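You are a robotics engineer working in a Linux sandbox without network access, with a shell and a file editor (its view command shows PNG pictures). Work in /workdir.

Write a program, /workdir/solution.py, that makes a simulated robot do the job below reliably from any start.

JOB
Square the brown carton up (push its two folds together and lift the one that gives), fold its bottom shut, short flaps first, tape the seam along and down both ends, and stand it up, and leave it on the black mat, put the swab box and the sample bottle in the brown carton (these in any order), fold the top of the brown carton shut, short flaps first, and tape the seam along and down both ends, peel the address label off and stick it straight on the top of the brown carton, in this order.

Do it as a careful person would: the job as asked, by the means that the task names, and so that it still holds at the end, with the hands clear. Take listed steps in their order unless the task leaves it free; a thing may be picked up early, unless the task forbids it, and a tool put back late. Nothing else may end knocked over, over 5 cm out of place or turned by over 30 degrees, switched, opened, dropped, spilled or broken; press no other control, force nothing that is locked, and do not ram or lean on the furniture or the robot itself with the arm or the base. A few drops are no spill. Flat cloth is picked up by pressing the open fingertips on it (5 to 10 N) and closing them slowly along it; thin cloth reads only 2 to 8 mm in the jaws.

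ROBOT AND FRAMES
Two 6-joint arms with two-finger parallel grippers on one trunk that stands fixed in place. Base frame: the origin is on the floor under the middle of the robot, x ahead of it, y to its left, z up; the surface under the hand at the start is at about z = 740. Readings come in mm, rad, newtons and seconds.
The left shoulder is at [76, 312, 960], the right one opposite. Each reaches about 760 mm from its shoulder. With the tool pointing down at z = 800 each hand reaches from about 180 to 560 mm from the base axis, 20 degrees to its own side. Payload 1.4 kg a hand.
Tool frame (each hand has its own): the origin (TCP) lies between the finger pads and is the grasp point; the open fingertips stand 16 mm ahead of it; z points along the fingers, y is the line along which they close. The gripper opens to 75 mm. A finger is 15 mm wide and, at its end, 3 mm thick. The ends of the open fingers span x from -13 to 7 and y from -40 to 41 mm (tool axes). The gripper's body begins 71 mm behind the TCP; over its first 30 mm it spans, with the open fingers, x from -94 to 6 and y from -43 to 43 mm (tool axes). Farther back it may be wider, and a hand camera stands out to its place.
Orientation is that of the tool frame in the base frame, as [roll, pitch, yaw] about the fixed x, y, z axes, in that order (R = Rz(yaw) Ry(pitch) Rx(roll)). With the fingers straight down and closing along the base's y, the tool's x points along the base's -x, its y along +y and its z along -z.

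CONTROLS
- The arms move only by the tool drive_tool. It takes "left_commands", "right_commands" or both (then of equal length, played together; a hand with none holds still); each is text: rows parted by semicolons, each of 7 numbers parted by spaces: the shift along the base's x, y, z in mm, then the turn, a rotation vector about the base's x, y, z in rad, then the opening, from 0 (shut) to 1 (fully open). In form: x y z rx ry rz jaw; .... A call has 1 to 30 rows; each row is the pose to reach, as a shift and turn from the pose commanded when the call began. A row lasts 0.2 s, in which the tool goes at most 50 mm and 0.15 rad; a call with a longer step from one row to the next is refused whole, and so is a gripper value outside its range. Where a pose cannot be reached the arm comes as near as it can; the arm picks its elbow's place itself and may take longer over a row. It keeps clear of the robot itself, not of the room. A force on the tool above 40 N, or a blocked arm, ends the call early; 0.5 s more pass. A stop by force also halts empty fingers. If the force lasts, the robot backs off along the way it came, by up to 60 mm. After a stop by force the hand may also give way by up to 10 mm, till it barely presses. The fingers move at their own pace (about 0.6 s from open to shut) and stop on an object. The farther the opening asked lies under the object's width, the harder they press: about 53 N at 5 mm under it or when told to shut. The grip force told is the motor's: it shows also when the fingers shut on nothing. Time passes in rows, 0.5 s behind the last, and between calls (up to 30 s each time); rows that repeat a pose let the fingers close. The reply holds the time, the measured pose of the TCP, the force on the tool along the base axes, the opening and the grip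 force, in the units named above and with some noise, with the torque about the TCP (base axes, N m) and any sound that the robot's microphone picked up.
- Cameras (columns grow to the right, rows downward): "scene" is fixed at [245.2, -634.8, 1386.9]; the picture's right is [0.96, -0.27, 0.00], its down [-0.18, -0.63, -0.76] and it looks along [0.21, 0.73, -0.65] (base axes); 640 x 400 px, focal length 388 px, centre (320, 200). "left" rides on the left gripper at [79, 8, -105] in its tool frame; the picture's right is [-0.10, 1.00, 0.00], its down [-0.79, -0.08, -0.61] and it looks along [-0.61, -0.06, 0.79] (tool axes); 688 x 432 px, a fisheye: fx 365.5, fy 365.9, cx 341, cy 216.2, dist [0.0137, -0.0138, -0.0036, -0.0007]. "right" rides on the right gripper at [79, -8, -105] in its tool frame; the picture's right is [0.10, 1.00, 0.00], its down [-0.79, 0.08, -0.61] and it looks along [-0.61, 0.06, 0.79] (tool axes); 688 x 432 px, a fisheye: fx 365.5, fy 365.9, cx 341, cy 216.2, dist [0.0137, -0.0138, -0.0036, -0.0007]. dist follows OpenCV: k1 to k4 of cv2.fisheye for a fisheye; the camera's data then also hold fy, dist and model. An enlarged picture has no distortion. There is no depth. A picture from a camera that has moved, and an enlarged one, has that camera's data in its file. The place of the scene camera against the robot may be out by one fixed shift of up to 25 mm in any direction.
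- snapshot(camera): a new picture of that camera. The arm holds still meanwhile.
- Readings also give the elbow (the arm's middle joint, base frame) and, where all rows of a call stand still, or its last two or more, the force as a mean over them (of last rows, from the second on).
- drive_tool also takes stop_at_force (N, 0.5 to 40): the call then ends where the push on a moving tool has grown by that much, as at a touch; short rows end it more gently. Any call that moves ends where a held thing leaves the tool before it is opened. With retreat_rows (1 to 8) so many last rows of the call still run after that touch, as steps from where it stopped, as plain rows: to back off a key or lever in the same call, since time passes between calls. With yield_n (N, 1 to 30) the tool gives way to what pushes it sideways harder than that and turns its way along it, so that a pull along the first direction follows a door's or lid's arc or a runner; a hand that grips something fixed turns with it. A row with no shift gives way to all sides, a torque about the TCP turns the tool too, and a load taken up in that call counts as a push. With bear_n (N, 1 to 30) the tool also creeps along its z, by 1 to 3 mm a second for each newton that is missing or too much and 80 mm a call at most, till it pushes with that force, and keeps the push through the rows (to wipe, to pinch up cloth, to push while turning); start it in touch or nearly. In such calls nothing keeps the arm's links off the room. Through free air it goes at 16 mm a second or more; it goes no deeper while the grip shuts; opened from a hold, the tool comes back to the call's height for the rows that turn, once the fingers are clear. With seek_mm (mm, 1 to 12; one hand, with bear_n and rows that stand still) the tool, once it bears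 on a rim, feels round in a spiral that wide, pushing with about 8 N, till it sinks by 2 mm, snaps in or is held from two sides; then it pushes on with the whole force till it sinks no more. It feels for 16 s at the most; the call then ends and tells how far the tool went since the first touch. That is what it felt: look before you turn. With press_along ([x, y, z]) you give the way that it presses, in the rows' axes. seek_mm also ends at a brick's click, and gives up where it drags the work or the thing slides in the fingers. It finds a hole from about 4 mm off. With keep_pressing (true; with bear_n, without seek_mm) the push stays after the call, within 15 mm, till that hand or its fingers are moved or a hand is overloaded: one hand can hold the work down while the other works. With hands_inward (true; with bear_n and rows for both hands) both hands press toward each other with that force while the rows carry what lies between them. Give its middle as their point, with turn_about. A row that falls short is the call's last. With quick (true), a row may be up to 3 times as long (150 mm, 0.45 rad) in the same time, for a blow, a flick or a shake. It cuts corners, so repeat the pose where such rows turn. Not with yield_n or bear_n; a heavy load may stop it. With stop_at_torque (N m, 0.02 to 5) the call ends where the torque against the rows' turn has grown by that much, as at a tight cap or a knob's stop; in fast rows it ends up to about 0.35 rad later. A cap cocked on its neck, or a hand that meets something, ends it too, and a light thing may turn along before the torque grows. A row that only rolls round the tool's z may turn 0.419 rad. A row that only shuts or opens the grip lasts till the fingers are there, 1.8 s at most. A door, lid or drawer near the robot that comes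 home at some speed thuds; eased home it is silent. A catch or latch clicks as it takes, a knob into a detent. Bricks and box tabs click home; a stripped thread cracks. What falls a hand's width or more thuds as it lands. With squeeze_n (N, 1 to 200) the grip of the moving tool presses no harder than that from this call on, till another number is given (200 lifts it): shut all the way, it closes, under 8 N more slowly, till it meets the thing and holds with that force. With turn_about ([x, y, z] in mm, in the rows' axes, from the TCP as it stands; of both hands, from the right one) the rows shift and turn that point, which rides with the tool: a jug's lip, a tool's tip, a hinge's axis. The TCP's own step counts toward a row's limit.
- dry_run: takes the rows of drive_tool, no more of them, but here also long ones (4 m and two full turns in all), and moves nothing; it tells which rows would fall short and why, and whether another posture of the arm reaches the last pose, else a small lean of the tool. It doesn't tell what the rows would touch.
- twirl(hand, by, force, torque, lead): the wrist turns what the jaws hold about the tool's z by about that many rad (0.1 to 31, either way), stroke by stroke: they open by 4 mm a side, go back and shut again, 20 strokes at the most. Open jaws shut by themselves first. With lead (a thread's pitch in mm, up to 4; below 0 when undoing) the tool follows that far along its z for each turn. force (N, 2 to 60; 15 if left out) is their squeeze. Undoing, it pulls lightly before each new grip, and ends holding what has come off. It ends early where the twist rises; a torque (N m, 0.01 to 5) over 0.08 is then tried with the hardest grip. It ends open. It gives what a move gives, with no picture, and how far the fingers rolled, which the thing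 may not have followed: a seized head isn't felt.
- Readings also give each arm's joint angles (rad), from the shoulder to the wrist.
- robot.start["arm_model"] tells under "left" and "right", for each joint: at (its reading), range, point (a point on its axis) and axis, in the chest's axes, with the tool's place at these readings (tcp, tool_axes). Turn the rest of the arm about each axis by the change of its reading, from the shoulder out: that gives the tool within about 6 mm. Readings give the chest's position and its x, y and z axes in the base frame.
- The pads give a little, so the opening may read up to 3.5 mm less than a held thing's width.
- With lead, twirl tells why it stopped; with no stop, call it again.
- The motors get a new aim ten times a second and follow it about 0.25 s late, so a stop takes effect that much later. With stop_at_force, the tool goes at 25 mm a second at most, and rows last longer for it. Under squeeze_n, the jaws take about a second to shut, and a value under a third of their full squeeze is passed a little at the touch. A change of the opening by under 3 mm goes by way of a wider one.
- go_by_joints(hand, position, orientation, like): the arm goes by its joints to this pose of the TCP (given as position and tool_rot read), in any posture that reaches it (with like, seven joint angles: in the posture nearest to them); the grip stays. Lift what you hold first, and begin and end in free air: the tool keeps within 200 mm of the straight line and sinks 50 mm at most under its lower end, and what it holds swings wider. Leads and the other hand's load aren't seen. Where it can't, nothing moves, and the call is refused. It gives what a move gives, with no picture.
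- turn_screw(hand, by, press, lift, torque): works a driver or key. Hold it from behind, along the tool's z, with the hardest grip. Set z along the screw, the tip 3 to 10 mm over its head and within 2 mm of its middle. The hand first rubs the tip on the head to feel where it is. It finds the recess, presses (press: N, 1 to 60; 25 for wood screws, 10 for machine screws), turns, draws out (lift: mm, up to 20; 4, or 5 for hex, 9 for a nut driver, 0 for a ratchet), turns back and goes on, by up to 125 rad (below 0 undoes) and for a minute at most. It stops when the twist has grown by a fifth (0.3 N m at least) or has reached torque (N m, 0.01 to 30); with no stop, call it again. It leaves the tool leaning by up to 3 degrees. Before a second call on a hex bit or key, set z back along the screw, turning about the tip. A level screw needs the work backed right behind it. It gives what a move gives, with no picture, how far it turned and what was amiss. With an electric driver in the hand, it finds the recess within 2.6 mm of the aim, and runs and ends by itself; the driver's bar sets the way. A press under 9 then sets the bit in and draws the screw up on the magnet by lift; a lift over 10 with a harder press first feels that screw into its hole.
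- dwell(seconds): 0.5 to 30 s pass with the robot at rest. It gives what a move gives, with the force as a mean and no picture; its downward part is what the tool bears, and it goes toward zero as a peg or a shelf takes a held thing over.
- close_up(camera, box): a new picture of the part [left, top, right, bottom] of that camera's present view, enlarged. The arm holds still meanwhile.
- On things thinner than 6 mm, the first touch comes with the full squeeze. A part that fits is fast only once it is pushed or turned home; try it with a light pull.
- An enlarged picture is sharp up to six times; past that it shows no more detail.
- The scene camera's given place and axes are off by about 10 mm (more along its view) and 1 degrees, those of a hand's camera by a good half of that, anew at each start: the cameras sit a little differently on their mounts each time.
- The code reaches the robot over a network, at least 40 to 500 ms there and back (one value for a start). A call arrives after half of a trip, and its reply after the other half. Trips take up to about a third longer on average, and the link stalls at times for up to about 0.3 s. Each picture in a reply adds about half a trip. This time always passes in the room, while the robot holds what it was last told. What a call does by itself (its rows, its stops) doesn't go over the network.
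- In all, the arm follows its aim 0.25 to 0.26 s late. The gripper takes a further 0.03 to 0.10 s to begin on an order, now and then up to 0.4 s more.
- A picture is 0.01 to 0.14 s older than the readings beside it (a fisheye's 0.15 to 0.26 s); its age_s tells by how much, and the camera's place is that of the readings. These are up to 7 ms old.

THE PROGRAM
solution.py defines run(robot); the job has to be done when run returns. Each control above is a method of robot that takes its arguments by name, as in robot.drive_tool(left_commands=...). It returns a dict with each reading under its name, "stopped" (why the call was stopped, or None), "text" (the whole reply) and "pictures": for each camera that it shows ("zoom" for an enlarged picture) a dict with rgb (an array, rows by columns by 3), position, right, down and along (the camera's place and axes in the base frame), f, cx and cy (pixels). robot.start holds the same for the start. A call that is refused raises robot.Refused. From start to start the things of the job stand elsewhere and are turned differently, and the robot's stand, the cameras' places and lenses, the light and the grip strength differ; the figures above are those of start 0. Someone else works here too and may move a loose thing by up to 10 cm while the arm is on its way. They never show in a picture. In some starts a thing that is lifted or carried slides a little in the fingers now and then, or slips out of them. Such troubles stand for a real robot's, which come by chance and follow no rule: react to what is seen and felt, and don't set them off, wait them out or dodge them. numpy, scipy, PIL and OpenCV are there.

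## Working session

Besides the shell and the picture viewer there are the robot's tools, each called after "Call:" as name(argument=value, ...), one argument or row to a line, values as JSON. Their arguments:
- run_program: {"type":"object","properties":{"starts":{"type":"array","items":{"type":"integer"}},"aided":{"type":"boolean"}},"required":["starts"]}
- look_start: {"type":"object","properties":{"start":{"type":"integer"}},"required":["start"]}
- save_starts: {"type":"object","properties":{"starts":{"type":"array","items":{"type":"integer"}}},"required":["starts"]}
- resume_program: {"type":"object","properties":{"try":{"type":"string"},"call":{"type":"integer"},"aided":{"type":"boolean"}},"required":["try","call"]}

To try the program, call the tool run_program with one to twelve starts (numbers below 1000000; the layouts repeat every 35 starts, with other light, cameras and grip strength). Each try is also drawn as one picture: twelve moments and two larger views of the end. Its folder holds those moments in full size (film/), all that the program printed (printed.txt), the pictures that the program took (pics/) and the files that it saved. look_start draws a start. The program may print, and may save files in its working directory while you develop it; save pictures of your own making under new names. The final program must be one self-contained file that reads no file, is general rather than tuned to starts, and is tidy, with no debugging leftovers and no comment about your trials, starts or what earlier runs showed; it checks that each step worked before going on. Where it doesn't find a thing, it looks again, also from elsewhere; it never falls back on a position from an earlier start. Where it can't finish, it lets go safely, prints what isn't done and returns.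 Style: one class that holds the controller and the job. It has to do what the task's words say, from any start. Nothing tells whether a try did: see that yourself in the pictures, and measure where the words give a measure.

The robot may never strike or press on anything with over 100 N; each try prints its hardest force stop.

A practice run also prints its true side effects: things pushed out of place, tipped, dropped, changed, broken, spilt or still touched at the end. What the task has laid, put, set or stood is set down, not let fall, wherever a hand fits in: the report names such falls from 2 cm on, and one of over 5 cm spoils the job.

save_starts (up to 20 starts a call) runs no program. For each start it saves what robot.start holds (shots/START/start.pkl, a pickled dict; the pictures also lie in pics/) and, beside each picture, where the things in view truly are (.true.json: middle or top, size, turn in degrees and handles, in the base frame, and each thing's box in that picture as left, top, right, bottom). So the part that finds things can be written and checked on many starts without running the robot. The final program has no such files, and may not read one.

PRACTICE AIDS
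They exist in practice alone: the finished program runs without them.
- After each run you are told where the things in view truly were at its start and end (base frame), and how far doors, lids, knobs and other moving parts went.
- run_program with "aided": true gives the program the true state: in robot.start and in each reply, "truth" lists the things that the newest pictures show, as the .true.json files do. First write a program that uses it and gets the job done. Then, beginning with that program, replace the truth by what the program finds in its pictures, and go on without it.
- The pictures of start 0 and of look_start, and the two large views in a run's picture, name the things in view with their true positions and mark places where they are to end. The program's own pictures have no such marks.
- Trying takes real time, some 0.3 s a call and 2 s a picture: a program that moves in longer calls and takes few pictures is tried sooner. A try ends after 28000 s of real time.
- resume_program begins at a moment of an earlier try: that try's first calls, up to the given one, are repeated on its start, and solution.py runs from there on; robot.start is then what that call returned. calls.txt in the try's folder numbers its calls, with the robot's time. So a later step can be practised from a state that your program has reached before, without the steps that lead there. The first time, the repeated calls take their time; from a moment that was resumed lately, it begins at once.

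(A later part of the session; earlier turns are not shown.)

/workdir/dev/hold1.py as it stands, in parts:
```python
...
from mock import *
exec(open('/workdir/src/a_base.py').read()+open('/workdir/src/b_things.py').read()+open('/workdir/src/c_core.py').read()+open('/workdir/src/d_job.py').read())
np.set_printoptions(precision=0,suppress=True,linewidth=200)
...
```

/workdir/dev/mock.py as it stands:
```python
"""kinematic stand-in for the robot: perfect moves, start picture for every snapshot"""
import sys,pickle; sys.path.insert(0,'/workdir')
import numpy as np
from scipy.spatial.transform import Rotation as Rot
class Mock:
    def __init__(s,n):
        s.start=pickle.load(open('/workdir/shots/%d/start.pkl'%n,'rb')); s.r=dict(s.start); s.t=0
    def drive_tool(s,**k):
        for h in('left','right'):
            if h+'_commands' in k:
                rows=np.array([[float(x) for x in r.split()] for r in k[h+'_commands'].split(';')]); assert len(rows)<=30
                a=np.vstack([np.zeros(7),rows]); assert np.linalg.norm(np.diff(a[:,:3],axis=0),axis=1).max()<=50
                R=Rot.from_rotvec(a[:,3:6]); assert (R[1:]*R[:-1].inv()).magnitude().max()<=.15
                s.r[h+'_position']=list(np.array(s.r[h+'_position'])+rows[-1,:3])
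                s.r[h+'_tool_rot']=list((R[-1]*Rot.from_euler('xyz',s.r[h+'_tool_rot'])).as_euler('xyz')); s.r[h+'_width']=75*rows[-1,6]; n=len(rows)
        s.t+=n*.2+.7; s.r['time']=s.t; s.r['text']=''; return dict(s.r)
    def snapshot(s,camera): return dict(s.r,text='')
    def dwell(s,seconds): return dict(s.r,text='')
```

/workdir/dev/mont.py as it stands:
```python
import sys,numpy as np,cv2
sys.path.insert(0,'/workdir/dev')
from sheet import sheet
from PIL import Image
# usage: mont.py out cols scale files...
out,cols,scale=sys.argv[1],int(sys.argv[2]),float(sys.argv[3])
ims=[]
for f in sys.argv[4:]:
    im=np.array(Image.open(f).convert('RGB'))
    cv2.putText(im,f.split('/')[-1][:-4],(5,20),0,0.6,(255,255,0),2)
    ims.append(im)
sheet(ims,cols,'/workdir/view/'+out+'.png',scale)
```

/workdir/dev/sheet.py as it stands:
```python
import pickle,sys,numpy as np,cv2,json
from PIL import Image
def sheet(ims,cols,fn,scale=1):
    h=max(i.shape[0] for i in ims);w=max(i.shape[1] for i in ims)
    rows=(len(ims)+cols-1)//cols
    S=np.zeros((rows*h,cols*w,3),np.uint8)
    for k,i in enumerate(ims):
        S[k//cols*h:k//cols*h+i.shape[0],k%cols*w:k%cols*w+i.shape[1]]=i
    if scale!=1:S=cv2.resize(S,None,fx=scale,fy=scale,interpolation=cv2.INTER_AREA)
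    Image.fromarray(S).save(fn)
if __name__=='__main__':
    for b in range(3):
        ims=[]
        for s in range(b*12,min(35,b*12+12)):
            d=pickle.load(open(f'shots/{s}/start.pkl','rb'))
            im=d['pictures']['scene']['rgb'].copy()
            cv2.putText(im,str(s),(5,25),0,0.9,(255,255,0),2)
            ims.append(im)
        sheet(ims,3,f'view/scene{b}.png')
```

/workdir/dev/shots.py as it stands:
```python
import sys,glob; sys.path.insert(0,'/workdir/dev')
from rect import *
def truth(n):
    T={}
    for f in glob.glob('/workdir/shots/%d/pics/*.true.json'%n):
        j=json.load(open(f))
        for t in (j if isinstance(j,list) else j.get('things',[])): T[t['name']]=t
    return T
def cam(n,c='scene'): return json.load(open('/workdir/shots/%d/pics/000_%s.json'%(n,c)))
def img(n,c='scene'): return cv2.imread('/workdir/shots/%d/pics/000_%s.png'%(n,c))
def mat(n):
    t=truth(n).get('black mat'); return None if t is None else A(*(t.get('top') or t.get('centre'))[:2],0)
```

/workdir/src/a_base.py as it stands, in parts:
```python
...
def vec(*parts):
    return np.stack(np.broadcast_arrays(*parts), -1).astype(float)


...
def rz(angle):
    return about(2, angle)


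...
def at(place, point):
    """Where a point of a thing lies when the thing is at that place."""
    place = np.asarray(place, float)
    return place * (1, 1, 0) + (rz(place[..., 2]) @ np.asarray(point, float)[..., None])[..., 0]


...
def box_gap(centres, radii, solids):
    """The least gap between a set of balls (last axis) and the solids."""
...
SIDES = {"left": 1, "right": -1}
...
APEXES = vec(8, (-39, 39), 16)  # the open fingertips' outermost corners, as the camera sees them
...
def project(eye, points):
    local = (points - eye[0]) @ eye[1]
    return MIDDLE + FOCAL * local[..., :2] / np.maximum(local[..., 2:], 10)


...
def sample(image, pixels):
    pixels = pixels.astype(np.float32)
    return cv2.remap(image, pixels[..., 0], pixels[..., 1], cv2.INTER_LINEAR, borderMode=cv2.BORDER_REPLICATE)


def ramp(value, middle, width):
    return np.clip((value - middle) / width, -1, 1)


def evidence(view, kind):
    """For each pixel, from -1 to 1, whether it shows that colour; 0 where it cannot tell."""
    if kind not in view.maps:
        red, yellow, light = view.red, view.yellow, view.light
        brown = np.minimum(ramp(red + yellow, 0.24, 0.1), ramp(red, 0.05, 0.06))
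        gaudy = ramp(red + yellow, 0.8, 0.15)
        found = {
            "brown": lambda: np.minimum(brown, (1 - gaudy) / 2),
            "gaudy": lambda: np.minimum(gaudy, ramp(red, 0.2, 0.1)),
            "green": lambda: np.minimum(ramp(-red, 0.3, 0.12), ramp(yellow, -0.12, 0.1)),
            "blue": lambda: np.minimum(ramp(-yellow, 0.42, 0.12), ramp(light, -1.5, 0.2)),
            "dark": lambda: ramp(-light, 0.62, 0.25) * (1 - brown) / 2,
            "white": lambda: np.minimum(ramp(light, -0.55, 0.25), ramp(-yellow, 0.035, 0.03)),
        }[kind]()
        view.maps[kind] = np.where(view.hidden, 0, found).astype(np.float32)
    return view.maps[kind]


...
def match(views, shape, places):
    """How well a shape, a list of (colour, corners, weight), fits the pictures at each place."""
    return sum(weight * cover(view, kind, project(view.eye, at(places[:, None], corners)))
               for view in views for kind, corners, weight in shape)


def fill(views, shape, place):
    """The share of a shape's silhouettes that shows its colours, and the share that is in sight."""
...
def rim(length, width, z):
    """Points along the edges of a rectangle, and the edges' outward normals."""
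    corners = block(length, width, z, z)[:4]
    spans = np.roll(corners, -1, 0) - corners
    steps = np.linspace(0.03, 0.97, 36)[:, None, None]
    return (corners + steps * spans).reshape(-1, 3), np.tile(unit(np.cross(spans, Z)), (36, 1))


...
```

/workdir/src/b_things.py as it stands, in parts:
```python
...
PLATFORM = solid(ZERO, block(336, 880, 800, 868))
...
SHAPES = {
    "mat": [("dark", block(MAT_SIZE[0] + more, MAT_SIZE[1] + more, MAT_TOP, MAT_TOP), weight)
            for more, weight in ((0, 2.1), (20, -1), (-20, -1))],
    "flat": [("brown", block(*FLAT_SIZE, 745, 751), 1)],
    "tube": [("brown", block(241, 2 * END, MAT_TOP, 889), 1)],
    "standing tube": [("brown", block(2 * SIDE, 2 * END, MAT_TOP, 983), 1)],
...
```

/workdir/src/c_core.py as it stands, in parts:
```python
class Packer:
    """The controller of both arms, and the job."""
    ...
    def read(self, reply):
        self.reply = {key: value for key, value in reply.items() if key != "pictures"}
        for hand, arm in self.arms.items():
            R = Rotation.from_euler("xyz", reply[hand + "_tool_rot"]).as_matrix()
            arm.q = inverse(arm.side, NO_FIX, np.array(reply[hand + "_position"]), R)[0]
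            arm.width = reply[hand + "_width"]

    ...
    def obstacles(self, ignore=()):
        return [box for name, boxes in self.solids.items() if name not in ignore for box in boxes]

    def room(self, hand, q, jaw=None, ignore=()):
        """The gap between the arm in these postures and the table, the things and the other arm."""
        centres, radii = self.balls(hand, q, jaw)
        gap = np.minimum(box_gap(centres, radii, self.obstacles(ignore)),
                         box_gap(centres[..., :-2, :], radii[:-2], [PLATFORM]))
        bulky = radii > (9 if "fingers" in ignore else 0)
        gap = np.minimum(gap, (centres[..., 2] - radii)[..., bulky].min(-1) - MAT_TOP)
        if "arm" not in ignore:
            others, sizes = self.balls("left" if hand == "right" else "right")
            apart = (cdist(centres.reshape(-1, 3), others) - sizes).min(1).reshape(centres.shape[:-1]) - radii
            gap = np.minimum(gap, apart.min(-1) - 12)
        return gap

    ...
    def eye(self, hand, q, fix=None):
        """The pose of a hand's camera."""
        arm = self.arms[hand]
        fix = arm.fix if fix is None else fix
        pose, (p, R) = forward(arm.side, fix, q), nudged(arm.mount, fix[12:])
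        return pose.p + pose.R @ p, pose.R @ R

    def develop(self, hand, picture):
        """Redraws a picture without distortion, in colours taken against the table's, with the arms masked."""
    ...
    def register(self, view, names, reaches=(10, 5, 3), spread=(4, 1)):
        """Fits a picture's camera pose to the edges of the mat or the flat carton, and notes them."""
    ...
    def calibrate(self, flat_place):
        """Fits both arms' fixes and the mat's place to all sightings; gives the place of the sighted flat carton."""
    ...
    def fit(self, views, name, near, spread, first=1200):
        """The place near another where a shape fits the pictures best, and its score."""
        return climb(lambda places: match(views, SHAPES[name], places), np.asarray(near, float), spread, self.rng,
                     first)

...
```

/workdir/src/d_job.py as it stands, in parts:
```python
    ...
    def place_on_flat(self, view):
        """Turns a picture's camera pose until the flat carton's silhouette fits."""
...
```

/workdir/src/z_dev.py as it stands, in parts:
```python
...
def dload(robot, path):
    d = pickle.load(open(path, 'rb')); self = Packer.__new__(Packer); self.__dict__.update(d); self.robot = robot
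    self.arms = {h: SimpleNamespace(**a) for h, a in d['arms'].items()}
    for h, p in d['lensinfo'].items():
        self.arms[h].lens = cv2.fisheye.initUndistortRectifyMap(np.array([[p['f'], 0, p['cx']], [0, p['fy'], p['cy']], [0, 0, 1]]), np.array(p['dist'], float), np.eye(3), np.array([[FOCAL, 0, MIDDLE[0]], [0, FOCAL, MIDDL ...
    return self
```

Call:
run_program(
  starts=[16,25,26,31],
  aided=true,
)

```text
start 16: the program ran to its end; ended at 39 s after 23 calls; force stops 0; side effects: none; picture: runs/055_start16/film.png
truly, at the start (base frame, mm): brown carton middle [540.0, -203.0, 744.0], turned -116.0 degrees; black mat top [535.0, -150.0, 742.0], turned -90.0 degrees; swab box middle [542.0, 165.0, 760.0], turned 166.0 degrees; brown carton inside top [500.0, -184.0, 815.0], turned -116.0 degrees; sample bottle middle [485.0, 79.0, 777.0], turned -141.0 degrees; address label middle [705.0, 113.0, 815.0], turned -101.0 degrees; brown carton back bottom flap middle [402.0, -292.0, 753.0], turned to 0.0 degrees (shut 90.0, open 0.0); brown carton front bottom flap middle [462.0, -166.0, 744.0], turned to 0.0 degrees (shut 90.0, open 0.0); brown carton left bottom flap middle [479.0, -141.0, 750.0], turned to 0.0 degrees (shut 90.0, open 0.0); brown carton right bottom flap middle [392.0, -321.0, 746.0], turned to -0.0 degrees (shut 90.0, open 0.0); brown carton back wall middle [480.0, -330.0, 753.0], turned to 178.0 degrees (shut 90.0, open 0.0); brown carton left wall middle [553.0, -176.0, 750.0], turned to 2.0 degrees (shut 90.0, open 0.0); brown carton back top flap middle [558.0, -367.0, 753.0], turned to 0.0 degrees (shut 90.0, open 0.0); brown carton left top flap middle [627.0, -212.0, 750.0], turned to 0.0 degrees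 (shut 90.0, open 0.0); brown carton front top flap middle [618.0, -240.0, 744.0], turned to 0.0 degrees (shut 90.0, open 0.0)
truly, at the end (base frame, mm): black mat top [535.0, -150.0, 742.0], turned -90.0 degrees; swab box middle [542.0, 165.0, 760.0], turned 166.0 degrees; brown carton inside top [500.0, -184.0, 815.0], turned -116.0 degrees; sample bottle middle [485.0, 79.0, 777.0], turned -141.0 degrees; address label middle [705.0, 113.0, 815.0], turned -101.0 degrees; brown carton right wall middle [467.0, -357.0, 746.0], turned to 2.0 degrees (shut 90.0, open 0.0); brown carton back wall middle [480.0, -330.0, 753.0], turned to 178.0 degrees (shut 90.0, open 0.0); brown carton right bottom flap middle [392.0, -321.0, 746.0], turned to -0.0 degrees (shut 90.0, open 0.0); brown carton back bottom flap middle [402.0, -292.0, 753.0], turned to 0.0 degrees (shut 90.0, open 0.0); brown carton right top flap middle [541.0, -392.0, 746.0], turned to -0.0 degrees (shut 90.0, open 0.0); brown carton back top flap middle [558.0, -367.0, 753.0], turned to 0.0 degrees (shut 90.0, open 0.0); brown carton left bottom flap middle [479.0, -141.0, 750.0], turned to 0.0 degrees (shut 90.0, open 0.0); brown carton front bottom flap middle [462.0, -166.0, 744.0], turned to 0.0 degrees (shut 90.0, open 0.0); green tea towel middle [508.0, -626.0, 757.0]; brown carton left wall middle [553.0, -176.0, 750.0], turned to 2.0 degrees (shut 90.0, open 0.0); brown carton front top flap middle [618.0, -240.0, 744.0], turned to 0.0 degrees (shut 90.0, open 0.0)
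truly, parts that move: brown carton back bottom flap turns from 90 (shut) to 0 (open) degrees: 0 at the start, 0 to 0 on the way, 0 at the end; brown carton front bottom flap turns from 90 (shut) to 0 (open) degrees: 0 at the start, 0 to 0 on the way, 0 at the end; brown carton left bottom flap turns from 90 (shut) to 0 (open) degrees: 0 at the start, 0 to 0 on the way, 0 at the end; brown carton right bottom flap turns from 90 (shut) to 0 (open) degrees: -0 at the start, -0 to -0 on the way, -0 at the end; brown carton back wall turns from 90 (shut) to 0 (open) degrees: 178 at the start, 178 to 178 on the way, 178 at the end; brown carton left wall turns from 90 (shut) to 0 (open) degrees: 2 at the start, 2 to 2 on the way, 2 at the end; brown carton back top flap turns from 90 (shut) to 0 (open) degrees: 0 at the start, 0 to 0 on the way, 0 at the end; brown carton left top flap turns from 90 (shut) to 0 (open) degrees: 0 at the start, 0 to 0 on the way, 0 at the end

start 25: the program ran to its end; ended at 46 s after 23 calls; force stops 0; side effects: none; picture: runs/055_start25/film.png
truly, at the start (base frame, mm): brown carton middle [453.0, -125.0, 744.0], turned -79.0 degrees; black mat top [485.0, -150.0, 742.0], turned -90.0 degrees; swab box middle [427.0, 145.0, 760.0], turned -136.0 degrees; brown carton inside top [410.0, -133.0, 815.0], turned -79.0 degrees; sample bottle middle [659.0, -56.0, 777.0], turned -168.0 degrees; address label middle [604.0, 120.0, 815.0], turned -102.0 degrees; brown carton front bottom flap middle [369.0, -141.0, 744.0], turned to 0.0 degrees (shut 90.0, open 0.0); brown carton left bottom flap middle [367.0, -111.0, 750.0], turned to 0.0 degrees (shut 90.0, open 0.0); brown carton back bottom flap middle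 [396.0, -279.0, 753.0], turned to 0.0 degrees (shut 90.0, open 0.0); brown carton right bottom flap middle [405.0, -307.0, 746.0], turned to -0.0 degrees (shut 90.0, open 0.0); brown carton left wall middle [448.0, -95.0, 750.0], turned to 2.0 degrees (shut 90.0, open 0.0); brown carton back wall middle [480.0, -262.0, 753.0], turned to 178.0 degrees (shut 90.0, open 0.0); brown carton right wall middle [486.0, -292.0, 746.0], turned to 2.0 degrees (shut 90.0, open 0.0); brown carton left top flap middle [529.0, -79.0, 750.0], turned to 0.0 degrees (shut 90.0, open 0.0); brown carton front top flap middle [538.0, -108.0, 744.0], turned to 0.0 degrees (shut 90.0, open 0.0); brown carton back top flap middle [565.0, -245.0, 753.0], turned to 0.0 degrees (shut 90.0, open 0.0)
truly, at the end (base frame, mm): brown carton middle [453.0, -125.0, 744.0], turned -79.0 degrees; black mat top [485.0, -150.0, 742.0], turned -90.0 degrees; swab box middle [427.0, 145.0, 760.0], turned -136.0 degrees; sample bottle middle [659.0, -56.0, 777.0], turned -168.0 degrees; address label middle [604.0, 120.0, 815.0], turned -102.0 degrees; brown carton right bottom flap middle [405.0, -307.0, 746.0], turned to -0.0 degrees (shut 90.0, open 0.0); brown carton back bottom flap middle [396.0, -279.0, 753.0], turned to 0.0 degrees (shut 90.0, open 0.0); brown carton left wall middle [448.0, -95.0, 750.0], turned to 2.0 degrees (shut 90.0, open 0.0); brown carton left bottom flap middle [367.0, -111.0, 750.0], turned to 0.0 degrees (shut 90.0, open 0.0); red tape gun middle [512.0, -437.0, 769.0], turned 9.0 degrees; brown carton right wall middle [486.0, -292.0, 746.0], turned to 2.0 degrees (shut 90.0, open 0.0); brown carton back wall middle [480.0, -262.0, 753.0], turned to 178.0 degrees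 (shut 90.0, open 0.0); brown carton left top flap middle [529.0, -79.0, 750.0], turned to 0.0 degrees (shut 90.0, open 0.0); brown carton front bottom flap middle [369.0, -141.0, 744.0], turned to 0.0 degrees (shut 90.0, open 0.0); brown carton front top flap middle [538.0, -108.0, 744.0], turned to 0.0 degrees (shut 90.0, open 0.0); label feeder middle [629.0, 114.0, 777.0], turned -102.0 degrees
truly, parts that move: brown carton front bottom flap turns from 90 (shut) to 0 (open) degrees: 0 at the start, 0 to 0 on the way, 0 at the end; brown carton left bottom flap turns from 90 (shut) to 0 (open) degrees: 0 at the start, 0 to 0 on the way, 0 at the end; brown carton back bottom flap turns from 90 (shut) to 0 (open) degrees: 0 at the start, 0 to 0 on the way, 0 at the end; brown carton right bottom flap turns from 90 (shut) to 0 (open) degrees: -0 at the start, -0 to -0 on the way, -0 at the end; brown carton left wall turns from 90 (shut) to 0 (open) degrees: 2 at the start, 2 to 2 on the way, 2 at the end; brown carton back wall turns from 90 (shut) to 0 (open) degrees: 178 at the start, 178 to 178 on the way, 178 at the end; brown carton right wall turns from 90 (shut) to 0 (open) degrees: 2 at the start, 2 to 2 on the way, 2 at the end; brown carton left top flap turns from 90 (shut) to 0 (open) degrees: 0 at the start, 0 to 0 on the way, 0 at the end

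start 26: the program ran to its end; ended at 38 s after 23 calls; force stops 0; side effects: none; picture: runs/055_start26/film.png
truly, at the start (base frame, mm): brown carton middle [343.0, -55.0, 744.0], turned 26.0 degrees; black mat top [335.0, -50.0, 742.0], turned -90.0 degrees; swab box middle [361.0, 213.0, 760.0], turned 72.0 degrees; brown carton inside top [362.0, -96.0, 815.0], turned 26.0 degrees; sample bottle middle [252.0, 272.0, 777.0], turned -164.0 degrees; address label middle [469.0, 233.0, 815.0], turned -91.0 degrees; brown carton left bottom flap middle [351.0, -143.0, 750.0], turned to 0.0 degrees (shut 90.0, open 0.0); brown carton left wall middle [315.0, -68.0, 750.0], turned to 2.0 degrees (shut 90.0, open 0.0); brown carton front bottom flap middle [380.0, -133.0, 744.0], turned to 0.0 degrees (shut 90.0, open 0.0); brown carton left top flap middle [280.0, 6.0, 750.0], turned to 0.0 degrees (shut 90.0, open 0.0); brown carton front top flap middle [305.0, 22.0, 744.0], turned to 0.0 degrees (shut 90.0, open 0.0); brown carton back top flap middle [431.0, 83.0, 753.0], turned to 0.0 degrees (shut 90.0, open 0.0); brown carton back bottom flap middle [506.0, -73.0, 753.0], turned to 0.0 degrees (shut 90.0, open 0.0); brown carton back wall middle [469.0, 5.0, 753.0], turned to 178.0 degrees (shut 90.0, open 0.0); brown carton right top flap middle [460.0, 93.0, 746.0], turned to -0.0 degrees (shut 90.0, open 0.0); red tape gun middle [362.0, -352.0, 769.0], turned 8.0 degrees
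truly, at the end (base frame, mm): brown carton middle [343.0, -55.0, 744.0], turned 26.0 degrees; black mat top [335.0, -50.0, 742.0], turned -90.0 degrees; swab box middle [361.0, 213.0, 760.0], turned 72.0 degrees; brown carton inside top [362.0, -96.0, 815.0], turned 26.0 degrees; sample bottle middle [252.0, 272.0, 777.0], turned -164.0 degrees; address label middle [469.0, 233.0, 815.0], turned -91.0 degrees; red tape gun middle [362.0, -352.0, 769.0], turned 8.0 degrees; label feeder middle [495.0, 232.0, 777.0], turned -91.0 degrees; brown carton back top flap middle [431.0, 83.0, 753.0], turned to 0.0 degrees (shut 90.0, open 0.0); brown carton front top flap middle [305.0, 22.0, 744.0], turned to 0.0 degrees (shut 90.0, open 0.0); brown carton right top flap middle [460.0, 93.0, 746.0], turned to -0.0 degrees (shut 90.0, open 0.0); brown carton left top flap middle [280.0, 6.0, 750.0], turned to 0.0 degrees (shut 90.0, open 0.0); brown carton left bottom flap middle [351.0, -143.0, 750.0], turned to 0.0 degrees (shut 90.0, open 0.0); brown carton front bottom flap middle [380.0, -133.0, 744.0], turned to 0.0 degrees (shut 90.0, open 0.0); green tea towel middle [308.0, -526.0, 757.0]; brown carton left wall middle [315.0, -68.0, 750.0], turned to 2.0 degrees (shut 90.0, open 0.0)
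truly, parts that move: brown carton left bottom flap turns from 90 (shut) to 0 (open) degrees: 0 at the start, 0 to 0 on the way, 0 at the end; brown carton left wall turns from 90 (shut) to 0 (open) degrees: 2 at the start, 2 to 2 on the way, 2 at the end; brown carton front bottom flap turns from 90 (shut) to 0 (open) degrees: 0 at the start, 0 to 0 on the way, 0 at the end; brown carton left top flap turns from 90 (shut) to 0 (open) degrees: 0 at the start, 0 to 0 on the way, 0 at the end; brown carton front top flap turns from 90 (shut) to 0 (open) degrees: 0 at the start, 0 to 0 on the way, 0 at the end; brown carton back top flap turns from 90 (shut) to 0 (open) degrees: 0 at the start, 0 to 0 on the way, 0 at the end; brown carton back bottom flap turns from 90 (shut) to 0 (open) degrees: 0 at the start, 0 to 0 on the way, 0 at the end; brown carton back wall turns from 90 (shut) to 0 (open) degrees: 178 at the start, 178 to 178 on the way, 178 at the end

start 31: the program ran to its end; ended at 4 s after 2 calls; force stops 0; side effects: none; picture: runs/055_start31/film.png
truly, at the start (base frame, mm): brown carton middle [325.0, 64.0, 744.0], turned -89.0 degrees; black mat top [335.0, 50.0, 742.0], turned -90.0 degrees; swab box middle [420.0, 348.0, 760.0], turned -89.0 degrees; brown carton inside top [281.0, 63.0, 815.0], turned -89.0 degrees; sample bottle middle [231.0, 352.0, 777.0], turned -145.0 degrees; address label middle [519.0, 306.0, 815.0], turned -81.0 degrees; brown carton back bottom flap middle [242.0, -78.0, 753.0], turned to 0.0 degrees (shut 90.0, open 0.0); brown carton back wall middle [329.0, -76.0, 753.0], turned to 178.0 degrees (shut 90.0, open 0.0); brown carton front bottom flap middle [239.0, 62.0, 744.0],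 turned to 0.0 degrees (shut 90.0, open 0.0); brown carton left bottom flap middle [242.0, 92.0, 750.0], turned to 0.0 degrees (shut 90.0, open 0.0); brown carton left wall middle [324.0, 94.0, 750.0], turned to 2.0 degrees (shut 90.0, open 0.0); brown carton back top flap middle [415.0, -74.0, 753.0], turned to 0.0 degrees (shut 90.0, open 0.0); brown carton front top flap middle [411.0, 66.0, 744.0], turned to 0.0 degrees (shut 90.0, open 0.0); brown carton left top flap middle [407.0, 96.0, 750.0], turned to 0.0 degrees (shut 90.0, open 0.0); red tape gun middle [371.0, -248.0, 769.0], turned 14.0 degrees; label feeder middle [545.0, 310.0, 777.0], turned -81.0 degrees
truly, at the end (base frame, mm): brown carton middle [325.0, 64.0, 744.0], turned -89.0 degrees; black mat top [335.0, 50.0, 742.0], turned -90.0 degrees; swab box middle [420.0, 348.0, 760.0], turned -89.0 degrees; brown carton inside top [281.0, 63.0, 815.0], turned -89.0 degrees; sample bottle middle [231.0, 352.0, 777.0], turned -145.0 degrees; address label middle [519.0, 306.0, 815.0], turned -81.0 degrees; brown carton back bottom flap middle [242.0, -78.0, 753.0], turned to 0.0 degrees (shut 90.0, open 0.0); brown carton back wall middle [329.0, -76.0, 753.0], turned to 178.0 degrees (shut 90.0, open 0.0); brown carton front bottom flap middle [239.0, 62.0, 744.0], turned to 0.0 degrees (shut 90.0, open 0.0); brown carton left bottom flap middle [242.0, 92.0, 750.0], turned to 0.0 degrees (shut 90.0, open 0.0); brown carton left wall middle [324.0, 94.0, 750.0], turned to 2.0 degrees (shut 90.0, open 0.0); brown carton back top flap middle [415.0, -74.0, 753.0], turned to 0.0 degrees (shut 90.0, open 0.0); brown carton front top flap middle [411.0, 66.0, 744.0], turned to 0.0 degrees (shut 90.0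, open 0.0); brown carton left top flap middle [407.0, 96.0, 750.0], turned to 0.0 degrees (shut 90.0, open 0.0); red tape gun middle [371.0, -248.0, 769.0], turned 14.0 degrees; label feeder middle [545.0, 310.0, 777.0], turned -81.0 degrees
truly, parts that move: brown carton back bottom flap turns from 90 (shut) to 0 (open) degrees: 0 at the start, 0 to 0 on the way, 0 at the end; brown carton back wall turns from 90 (shut) to 0 (open) degrees: 178 at the start, 178 to 178 on the way, 178 at the end; brown carton front bottom flap turns from 90 (shut) to 0 (open) degrees: 0 at the start, 0 to 0 on the way, 0 at the end; brown carton left bottom flap turns from 90 (shut) to 0 (open) degrees: 0 at the start, 0 to 0 on the way, 0 at the end; brown carton left wall turns from 90 (shut) to 0 (open) degrees: 2 at the start, 2 to 2 on the way, 2 at the end; brown carton back top flap turns from 90 (shut) to 0 (open) degrees: 0 at the start, 0 to 0 on the way, 0 at the end; brown carton front top flap turns from 90 (shut) to 0 (open) degrees: 0 at the start, 0 to 0 on the way, 0 at the end; brown carton left top flap turns from 90 (shut) to 0 (open) degrees: 0 at the start, 0 to 0 on the way, 0 at the end
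```

```bash
cd /workdir && ./logs
```

```text
== 055_start16
mat [ 6.2 16.5  1. ] flat [ 1.6 -3.8  1.2] views 10 10 apex [ 6  8 -3  9] [-8 13 -3 14]
gun [5 1 1] 0.78 box [ 4  3 -1] 0.85 bottle [4 2 0] 0.86 label [ 5  2 -1] 0.98
calls 23 cpu 8 time 38.7
== 055_start25
mat [3.1 0.5 0.2] flat [-0.1  0.4  0.5] views 10 10 apex [ 5 15 -3 16] [10  6 21  7]
gun [2 2 1] 0.81 box [1 2 0] 0.87 bottle [1 1 0] 0.77 label [2 1 0] 0.99
calls 23 cpu 6 time 45.5
== 055_start26
mat [-11.   -3.3   0.1] flat [13.1  0.1 -1.5] views 10 10 apex [-7 13 -4 12] [-8 -4 -4 -4]
gun [ 7 -1 -2] 0.73 box [19  1 -2] 0.86 bottle [21  6  0] 0.87 label [19 -2  0] 0.93
calls 23 cpu 7 time 37.5
== 055_start31
Traceback (most recent call last):
  File "solution.py", line 968, in run
    self.survey()
    ~~~~~~~~~~~^^
  File "solution.py", line 852, in survey
    view = self.peer(hand, at(self.places["flat"], 750 * Z), (330, 450), (45, 88), 25, ["things"])
  File "solution.py", line 788, in peer
    raise RuntimeError("the %s camera finds no free view" % hand)
RuntimeError: the right camera finds no free view
calls 2 cpu 0 time 3.5
```

```bash
cd /workdir && cat > dev/ld.py <<'EOF'
import sys,glob; sys.path.insert(0,'/workdir/dev')
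from mock import *
exec(''.join(open(f).read() for f in sorted(glob.glob('/workdir/src/[a-e]_*.py')))+open('/workdir/src/z_dev.py').read())
Packer.call=_call
def views(run):
    V=pickle.load(open(glob.glob('/workdir/runs/%s*/views.pkl'%run)[0],'rb'))
    for v in V: v.rgb,v.red,v.yellow,v.light=(x.astype('f4') for x in (v.rgb,v.red,v.yellow,v.light))
    return V
EOF
cat > dev/t2.py <<'EOF'
exec(open('/workdir/dev/ld.py').read())
import shots
for n in range(35):
    P=Packer(Mock(n)); v=P.develop('right',P.robot.start['pictures']['right'])
    f=P.fit([v],'flat',(420,-50,0),(250,250,90))[0]; c=shots.truth(n).get('brown carton')
    e=None if c is None else (f[:2]-(np.array(c['centre'])+rz(c['yaw'])@vec(70,0,0))[:2]).round()
    print(n,f.round(),e,np.round(fill([v],SHAPES['flat'],f),2).tolist(),end=' | ' if n%3<2 else '\n')
EOF
python3 dev/t2.py
```

```text
0 [ 369. -189.    3.] [ -8. -32.] [1.0, 0.84] | 1 [358. -92.   1.] [-12. -17.] [0.97, 0.91] | 2 [500.  21.  -1.] None [1.0, 0.65]
3 [370. -11.  -1.] [-10. -11.] [0.98, 0.86] | 4 [493. -99.  60.] [-1.  5.] [0.96, 0.77] | 5 [484. -79.  29.] [-3. 12.] [0.98, 0.71]
6 [333.  -9.   4.] [  5. -19.] [0.99, 0.86] | 7 [406. -98.  -1.] [  5. -22.] [0.97, 0.81] | 8 [439. -11.   1.] [  9. -11.] [0.96, 0.73]
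9 [435. -78.  -3.] [-0. 31.] [0.99, 0.79] | 10 [477. -13.  23.] [-4. -7.] [0.96, 0.67] | 11 [486. -95. -30.] [10.  7.] [0.99, 0.76]
12 [ 495. -156.    9.] [-17.  -4.] [0.92, 0.67] | 13 [ 466. -120.    7.] [ 10. -16.] [0.99, 0.78] | 14 [443. -77.  30.] [-2. -6.] [0.97, 0.72]
15 [440. -84.   6.] [ 2. 21.] [0.99, 0.79] | 16 [ 504. -281.  -22.] [ -6. -15.] [0.94, 0.78] | 17 [435. -61.   9.] [ -5. -43.] [0.94, 0.73]
18 [343. -75. -10.] [-3. 21.] [0.99, 0.86] | 19 [ 497. -147.   13.] [ -2. -17.] [0.96, 0.69] | 20 [440. -88.  17.] [-14.   4.] [0.99, 0.72]
21 [441.  89.  -2.] [11. 39.] [1.0, 0.78] | 22 [372.  -9.   0.] [-8. -9.] [0.96, 0.88] | 23 [499. -76.  24.] [ -1. -22.] [0.94, 0.72]
24 [387.  26. -10.] [-3.  5.] [0.96, 0.85] | 25 [ 463. -197.    8.] [-4. -3.] [0.99, 0.82] | 26 [407. -29. -68.] [ 1. -5.] [0.99, 0.81]
27 [500. -94.  14.] [13.  0.] [1.0, 0.64] | 28 [420.  80.  -3.] [-10.  30.] [0.97, 0.79] | 29 [380. -46. -19.] [ 4. 11.] [0.99, 0.85]
30 [458. -53. -13.] [13. 26.] [1.0, 0.71] | 31 [329.  10.   2.] [ 3. 16.] [1.0, 0.83] | 32 [485.  11.  -1.] None [0.99, 0.67]
33 [477. -71.  -1.] [-3. 29.] [0.99, 0.75] | 34 [531.  94.  -8.] None [0.98, 0.63] | 
```

View /workdir/runs/055_start26/survey.jpg

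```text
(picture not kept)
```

```bash
cd /workdir && python3 - <<'EOF'
s=open('src/c_core.py').read()
s=s.replace('''        gap = np.minimum(box_gap(centres, radii, self.obstacles(ignore)),
                         box_gap(centres[..., :-2, :], radii[:-2], [PLATFORM]))
''','''        gap = box_gap(centres[..., :-2, :], radii[:-2], [PLATFORM, *self.obstacles(ignore)])
''')
open('src/c_core.py','w').write(s)
EOF
cat > dev/t3.py <<'EOF'
exec(open('/workdir/dev/ld.py').read())
import shots
for run in sys.argv[1:]:
    n=int(run.split('start')[1]); V=views(run)[:-2]; D=dload(None,'/workdir/runs/%s/surveyed.pkl'%run)
    P=Packer(Mock(n%35)); M=vec(*D.T['black mat']['top'][:2],0)
    for h in SIDES: P.arms[h].mount=D.arms[h].mount
    c=D.T['brown carton']; F=vec(*(np.array(c['centre'])+rz(c['yaw'])@vec(70,0,0))[:2],c['yaw']+90)
    P.places['flat']=F+(8,-20,2); P.places['mat']=F*(1,1,0)
    for v in V:
        v.eye=P.eye(v.hand,v.q); P.place_on_flat(v)
        if P.register(v,['flat'],(14,7,4),(12,3)): P.places['flat']=P.calibrate(P.places['flat'])
    print(run,'flat err',P.places['flat']-F)
    for k in range(2):
        for j in range(3):
            m,s=P.fit(V,'mat',P.places['flat']*(1,1,0),(130,130,3)); print('  ',k,m-P.places['flat']*(1,1,0)-(M-F*(1,1,0)),int(s))
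        m=M+(P.places['flat']-F)*(1,1,0); print('   true',int(match(V,SHAPES['mat'],m[None])[0]))
        for v in V: v.eye=P.eye(v.hand,v.q)
    cv2.imwrite('/workdir/view/a.png',cv2.resize(np.vstack([np.hstack([(evidence(v,'dark')[20:520,60:940]*127+128).astype('u1') for v in V[i:i+4]]) for i in(0,4)]),None,fx=.4,fy=.4,interpolation=cv2.INTER_AREA))
EOF
python3 dev/t3.py 055_start16 055_start26
```

```text
055_start16 flat err [ 7.3 16.3  2.5]
   0 [ 1.2 -4.5 -0.4] 49779
   0 [ 1.4 -4.5 -0.4] 49794
   0 [ 1.4 -4.6 -0.4] 49802
   true 46820
   1 [0.  3.3 1.4] 55167
   1 [-0.6  1.7  0.3] 55271
   1 [-0.6  2.3  0.6] 55619
   true 54215
055_start26 flat err [-2.1 -0.3 -2.4]
   0 [-27.3  -0.5   0.2] 34525
   0 [-30.7  -1.2  -1.3] 34765
   0 [-31.   -1.4  -1.5] 34808
   true 25062
   1 [-22.8   3.2  -2.4] 45832
   1 [-23.3   3.2  -2.6] 46063
   1 [-23.3   3.2  -2.7] 46069
   true 36252
```

View /workdir/view/a.png

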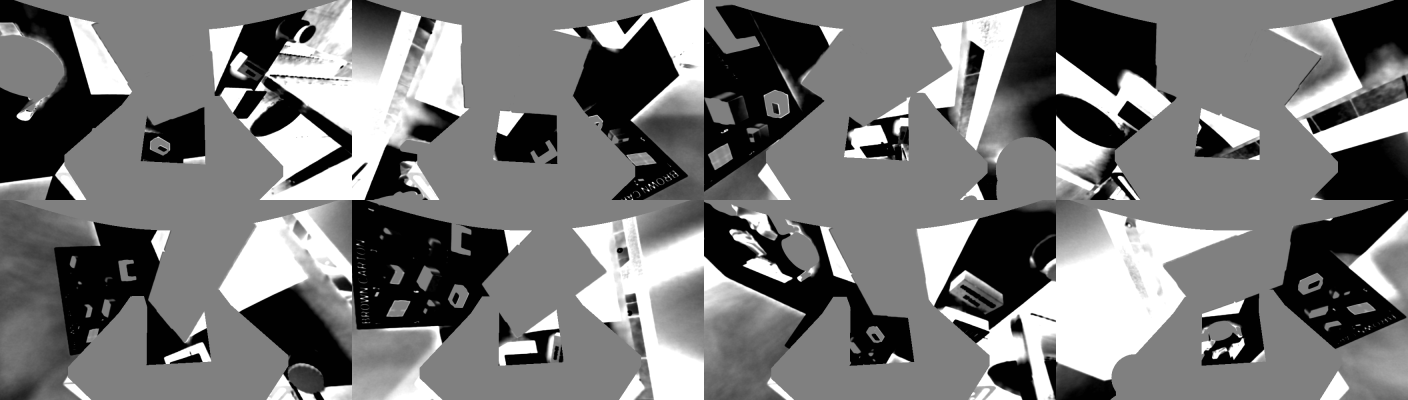

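```bash
cd /workdir && cat > dev/t4.py <<'EOF'
exec(open('/workdir/dev/ld.py').read())
np.set_printoptions(precision=2)
for run in sys.argv[1:]:
    V=views(run); D=dload(None,'/workdir/runs/%s/surveyed.pkl'%run); M=D.places['mat'].copy()
    if '26' in run: M[0]+=17
    pts,nor=rim(290,390,742); print(run)
    for e,name in enumerate(('right','far','left','near')):
        o=[]
        for d in(-12,7):
            vals=[]
            for v in V:
                px=project(v.eye,at(M,pts[e::4]+d*nor[e::4]))[None].clip(-1,1000)
                ok=(sample(v.hidden.astype('f4'),px)==0)&(sample(evidence(v,'brown'),px)<0)
                vals.append(np.stack([sample(x,px)[ok] for x in(v.light,v.red,v.yellow)],1))
            vals=np.vstack(vals); o.append(np.percentile(vals,[15,50,85],axis=0).T.ravel() if len(vals) else 0)
        print(' ',name,'in',o[0],'out',o[1])
EOF
python3 dev/t4.py 055_start16 055_start25 055_start26; python3 dev/mont.py a 2 1 runs/055_start26/pics/006_right.png runs/055_start26/pics/008_right.png runs/055_start26/pics/016_left.png runs/055_start26/pics/019_left.png 2>&1 | tail -1; ls runs/055_start26/pics/*.png | tr '\n' ' '
```

```text
055_start16
  right in [-1.29 -1.21 -1.01 -0.07 -0.06 -0.04 -0.11 -0.1  -0.08] out [-0.16 -0.04  0.07  0.01  0.02  0.04  0.01  0.02  0.03]
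  far in [-1.18 -1.1  -1.   -0.08 -0.07 -0.06 -0.12 -0.11 -0.09] out [-0.11  0.    0.09  0.    0.01  0.01  0.    0.01  0.02]
  left in [-1.15 -0.99 -0.8  -0.07 -0.07 -0.06 -0.12 -0.11 -0.1 ] out [-0.17  0.02  0.17 -0.    0.    0.01 -0.01  0.    0.01]
  near in [-1.   -0.86 -0.78 -0.07 -0.06 -0.05 -0.12 -0.11 -0.1 ] out [ 0.03  0.2   0.25 -0.    0.    0.01 -0.01 -0.    0.01]
055_start25
  right in [-1.4  -1.27 -1.02 -0.06 -0.04  0.04 -0.11 -0.1  -0.01] out [-0.44 -0.18 -0.04  0.01  0.03  0.07 -0.    0.02  0.1 ]
  far in [-1.41 -1.18 -1.04 -0.07 -0.05 -0.04 -0.12 -0.1  -0.09] out [-0.3  -0.07  0.06  0.    0.01  0.01  0.    0.01  0.02]
  left in [-1.25 -1.04 -0.91 -0.07 -0.06 -0.05 -0.12 -0.11 -0.1 ] out [-0.44 -0.    0.09 -0.    0.01  0.01 -0.01  0.    0.01]
  near in [-1.4  -1.14 -0.86 -0.06 -0.05 -0.03 -0.12 -0.11 -0.09] out [-0.19 -0.01  0.12 -0.    0.01  0.02 -0.01  0.    0.02]
055_start26
  right in [-1.05 -0.97 -0.87 -0.07 -0.05 -0.04 -0.12 -0.11 -0.08] out [-0.13  0.03  0.11  0.01  0.02  0.02  0.    0.01  0.03]
  far in [-1.02 -0.9  -0.54 -0.06 -0.03 -0.   -0.1  -0.06 -0.03] out [0.03 0.12 0.17 0.   0.01 0.01 0.   0.01 0.03]
  left in [-1.33 -1.18 -1.04 -0.08 -0.06 -0.05 -0.12 -0.11 -0.1 ] out [-0.35 -0.15  0.   -0.01  0.    0.01 -0.01  0.01  0.03]
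  near in [-1.82 -1.6  -1.36 -0.07 -0.06 -0.04 -0.12 -0.1  -0.08] out [-1.4  -0.93 -0.79 -0.02  0.01  0.02 -0.04  0.03  0.05]
FileNotFoundError: [Errno 2] No such file or directory: 'runs/055_start26/pics/008_right.png'
runs/055_start26/pics/000_left.png runs/055_start26/pics/000_right.png runs/055_start26/pics/000_scene.png runs/055_start26/pics/003_right.png runs/055_start26/pics/006_right.png runs/055_start26/pics/009_right.png runs/055_start26/pics/011_right.png runs/055_start26/pics/016_left.png runs/055_start26/pics/019_left.png runs/055_start26/pics/021_left.png runs/055_start26/pics/024_left.png runs/055_start26/pics/026_left.png runs/055_start26/pics/028_right.png 
```

View /workdir/view/a.png

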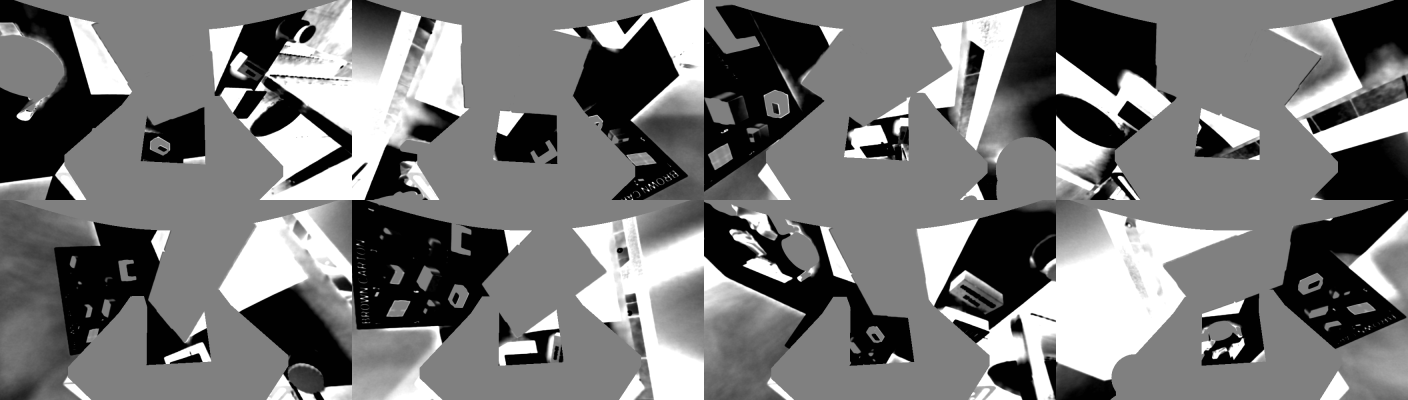

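```bash
cd /workdir && python3 - <<'EOF'
s=open('src/a_base.py').read()
s=s.replace('''"dark": lambda: ramp(-light, 0.62, 0.25) * (1 - brown) / 2,''','''"dark": lambda: np.minimum(ramp(-light, 0.42, 0.2), ramp(-light - 8 * (red + yellow), 1.25, 0.45))
            * (1 - brown) / 2,''')
open('src/a_base.py','w').write(s)
EOF
python3 dev/t3.py 055_start16 055_start25 055_start26
cat > dev/t5.py <<'EOF'
exec(open('/workdir/dev/ld.py').read())
ims=[]
for run in sys.argv[1:]:
    V=views(run); D=dload(None,glob.glob('/workdir/runs/%s/surveyed.pkl'%run)[0]); row=[]
    for h,a in D.arms.items():
        L=np.max([v.light for v in V[:-2] if v.hand==h],0)
        for k,(c,r) in enumerate(project(a.mount,APEXES).astype(int)):
            p=cv2.cvtColor(cv2.resize((np.exp(L[r-30:r+50,c-40:c+40]*.7)*200).clip(0,255).astype('u1'),None,fx=2,fy=2),cv2.COLOR_GRAY2BGR)
            if a.apexes is not None: cv2.circle(p,tuple(((a.apexes[k]-(c-40,r-30))*2).astype(int).tolist()),2,(0,0,255),-1)
            row.append(p)
    ims.append(np.hstack(row))
while len(ims)%2: ims.append(ims[0]*0)
cv2.imwrite('/workdir/view/a.png',np.vstack([np.hstack(ims[i:i+2]) for i in range(0,len(ims),2)]))
EOF
python3 dev/t5.py 055_start16 055_start25 055_start26 054_start3
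```

```text
055_start16 flat err [ 7.3 16.3  2.5]
   0 [ 1.5 -4.8 -0.4] 49412
   0 [ 2.3 -3.2  0.7] 47927
   0 [ 1.4 -4.9 -0.4] 49408
   true 45926
   1 [-0.   2.9  1.2] 54622
   1 [-0.6  1.2  0.2] 54177
   1 [-0.4  1.8  0.4] 54386
   true 53497
055_start25 flat err [-13.4  -0.3  -0.8]
   0 [-1.4  4.2 -2.2] 44771
   0 [-1.5  4.1 -2.2] 44771
   0 [-1.5  3.9 -2.2] 44775
   true 37340
   1 [ 0.3 -1.1 -1.5] 55602
   1 [ 0.5 -1.  -1.2] 55735
   1 [ 0.6 -1.  -1.2] 55834
   true 53113
055_start26 flat err [-2.1 -0.3 -2.4]
   0 [-3.6 -2.8 -1.7] 33529
   0 [ 2.  -6.1 -4.9] 35964
   0 [-3.8 -2.9 -2. ] 33696
   true 29792
   1 [-1.5  2.6 -1.9] 66715
   1 [-1.6  2.6 -2.1] 66713
   1 [-1.6  2.7 -1.9] 66696
   true 55945
```

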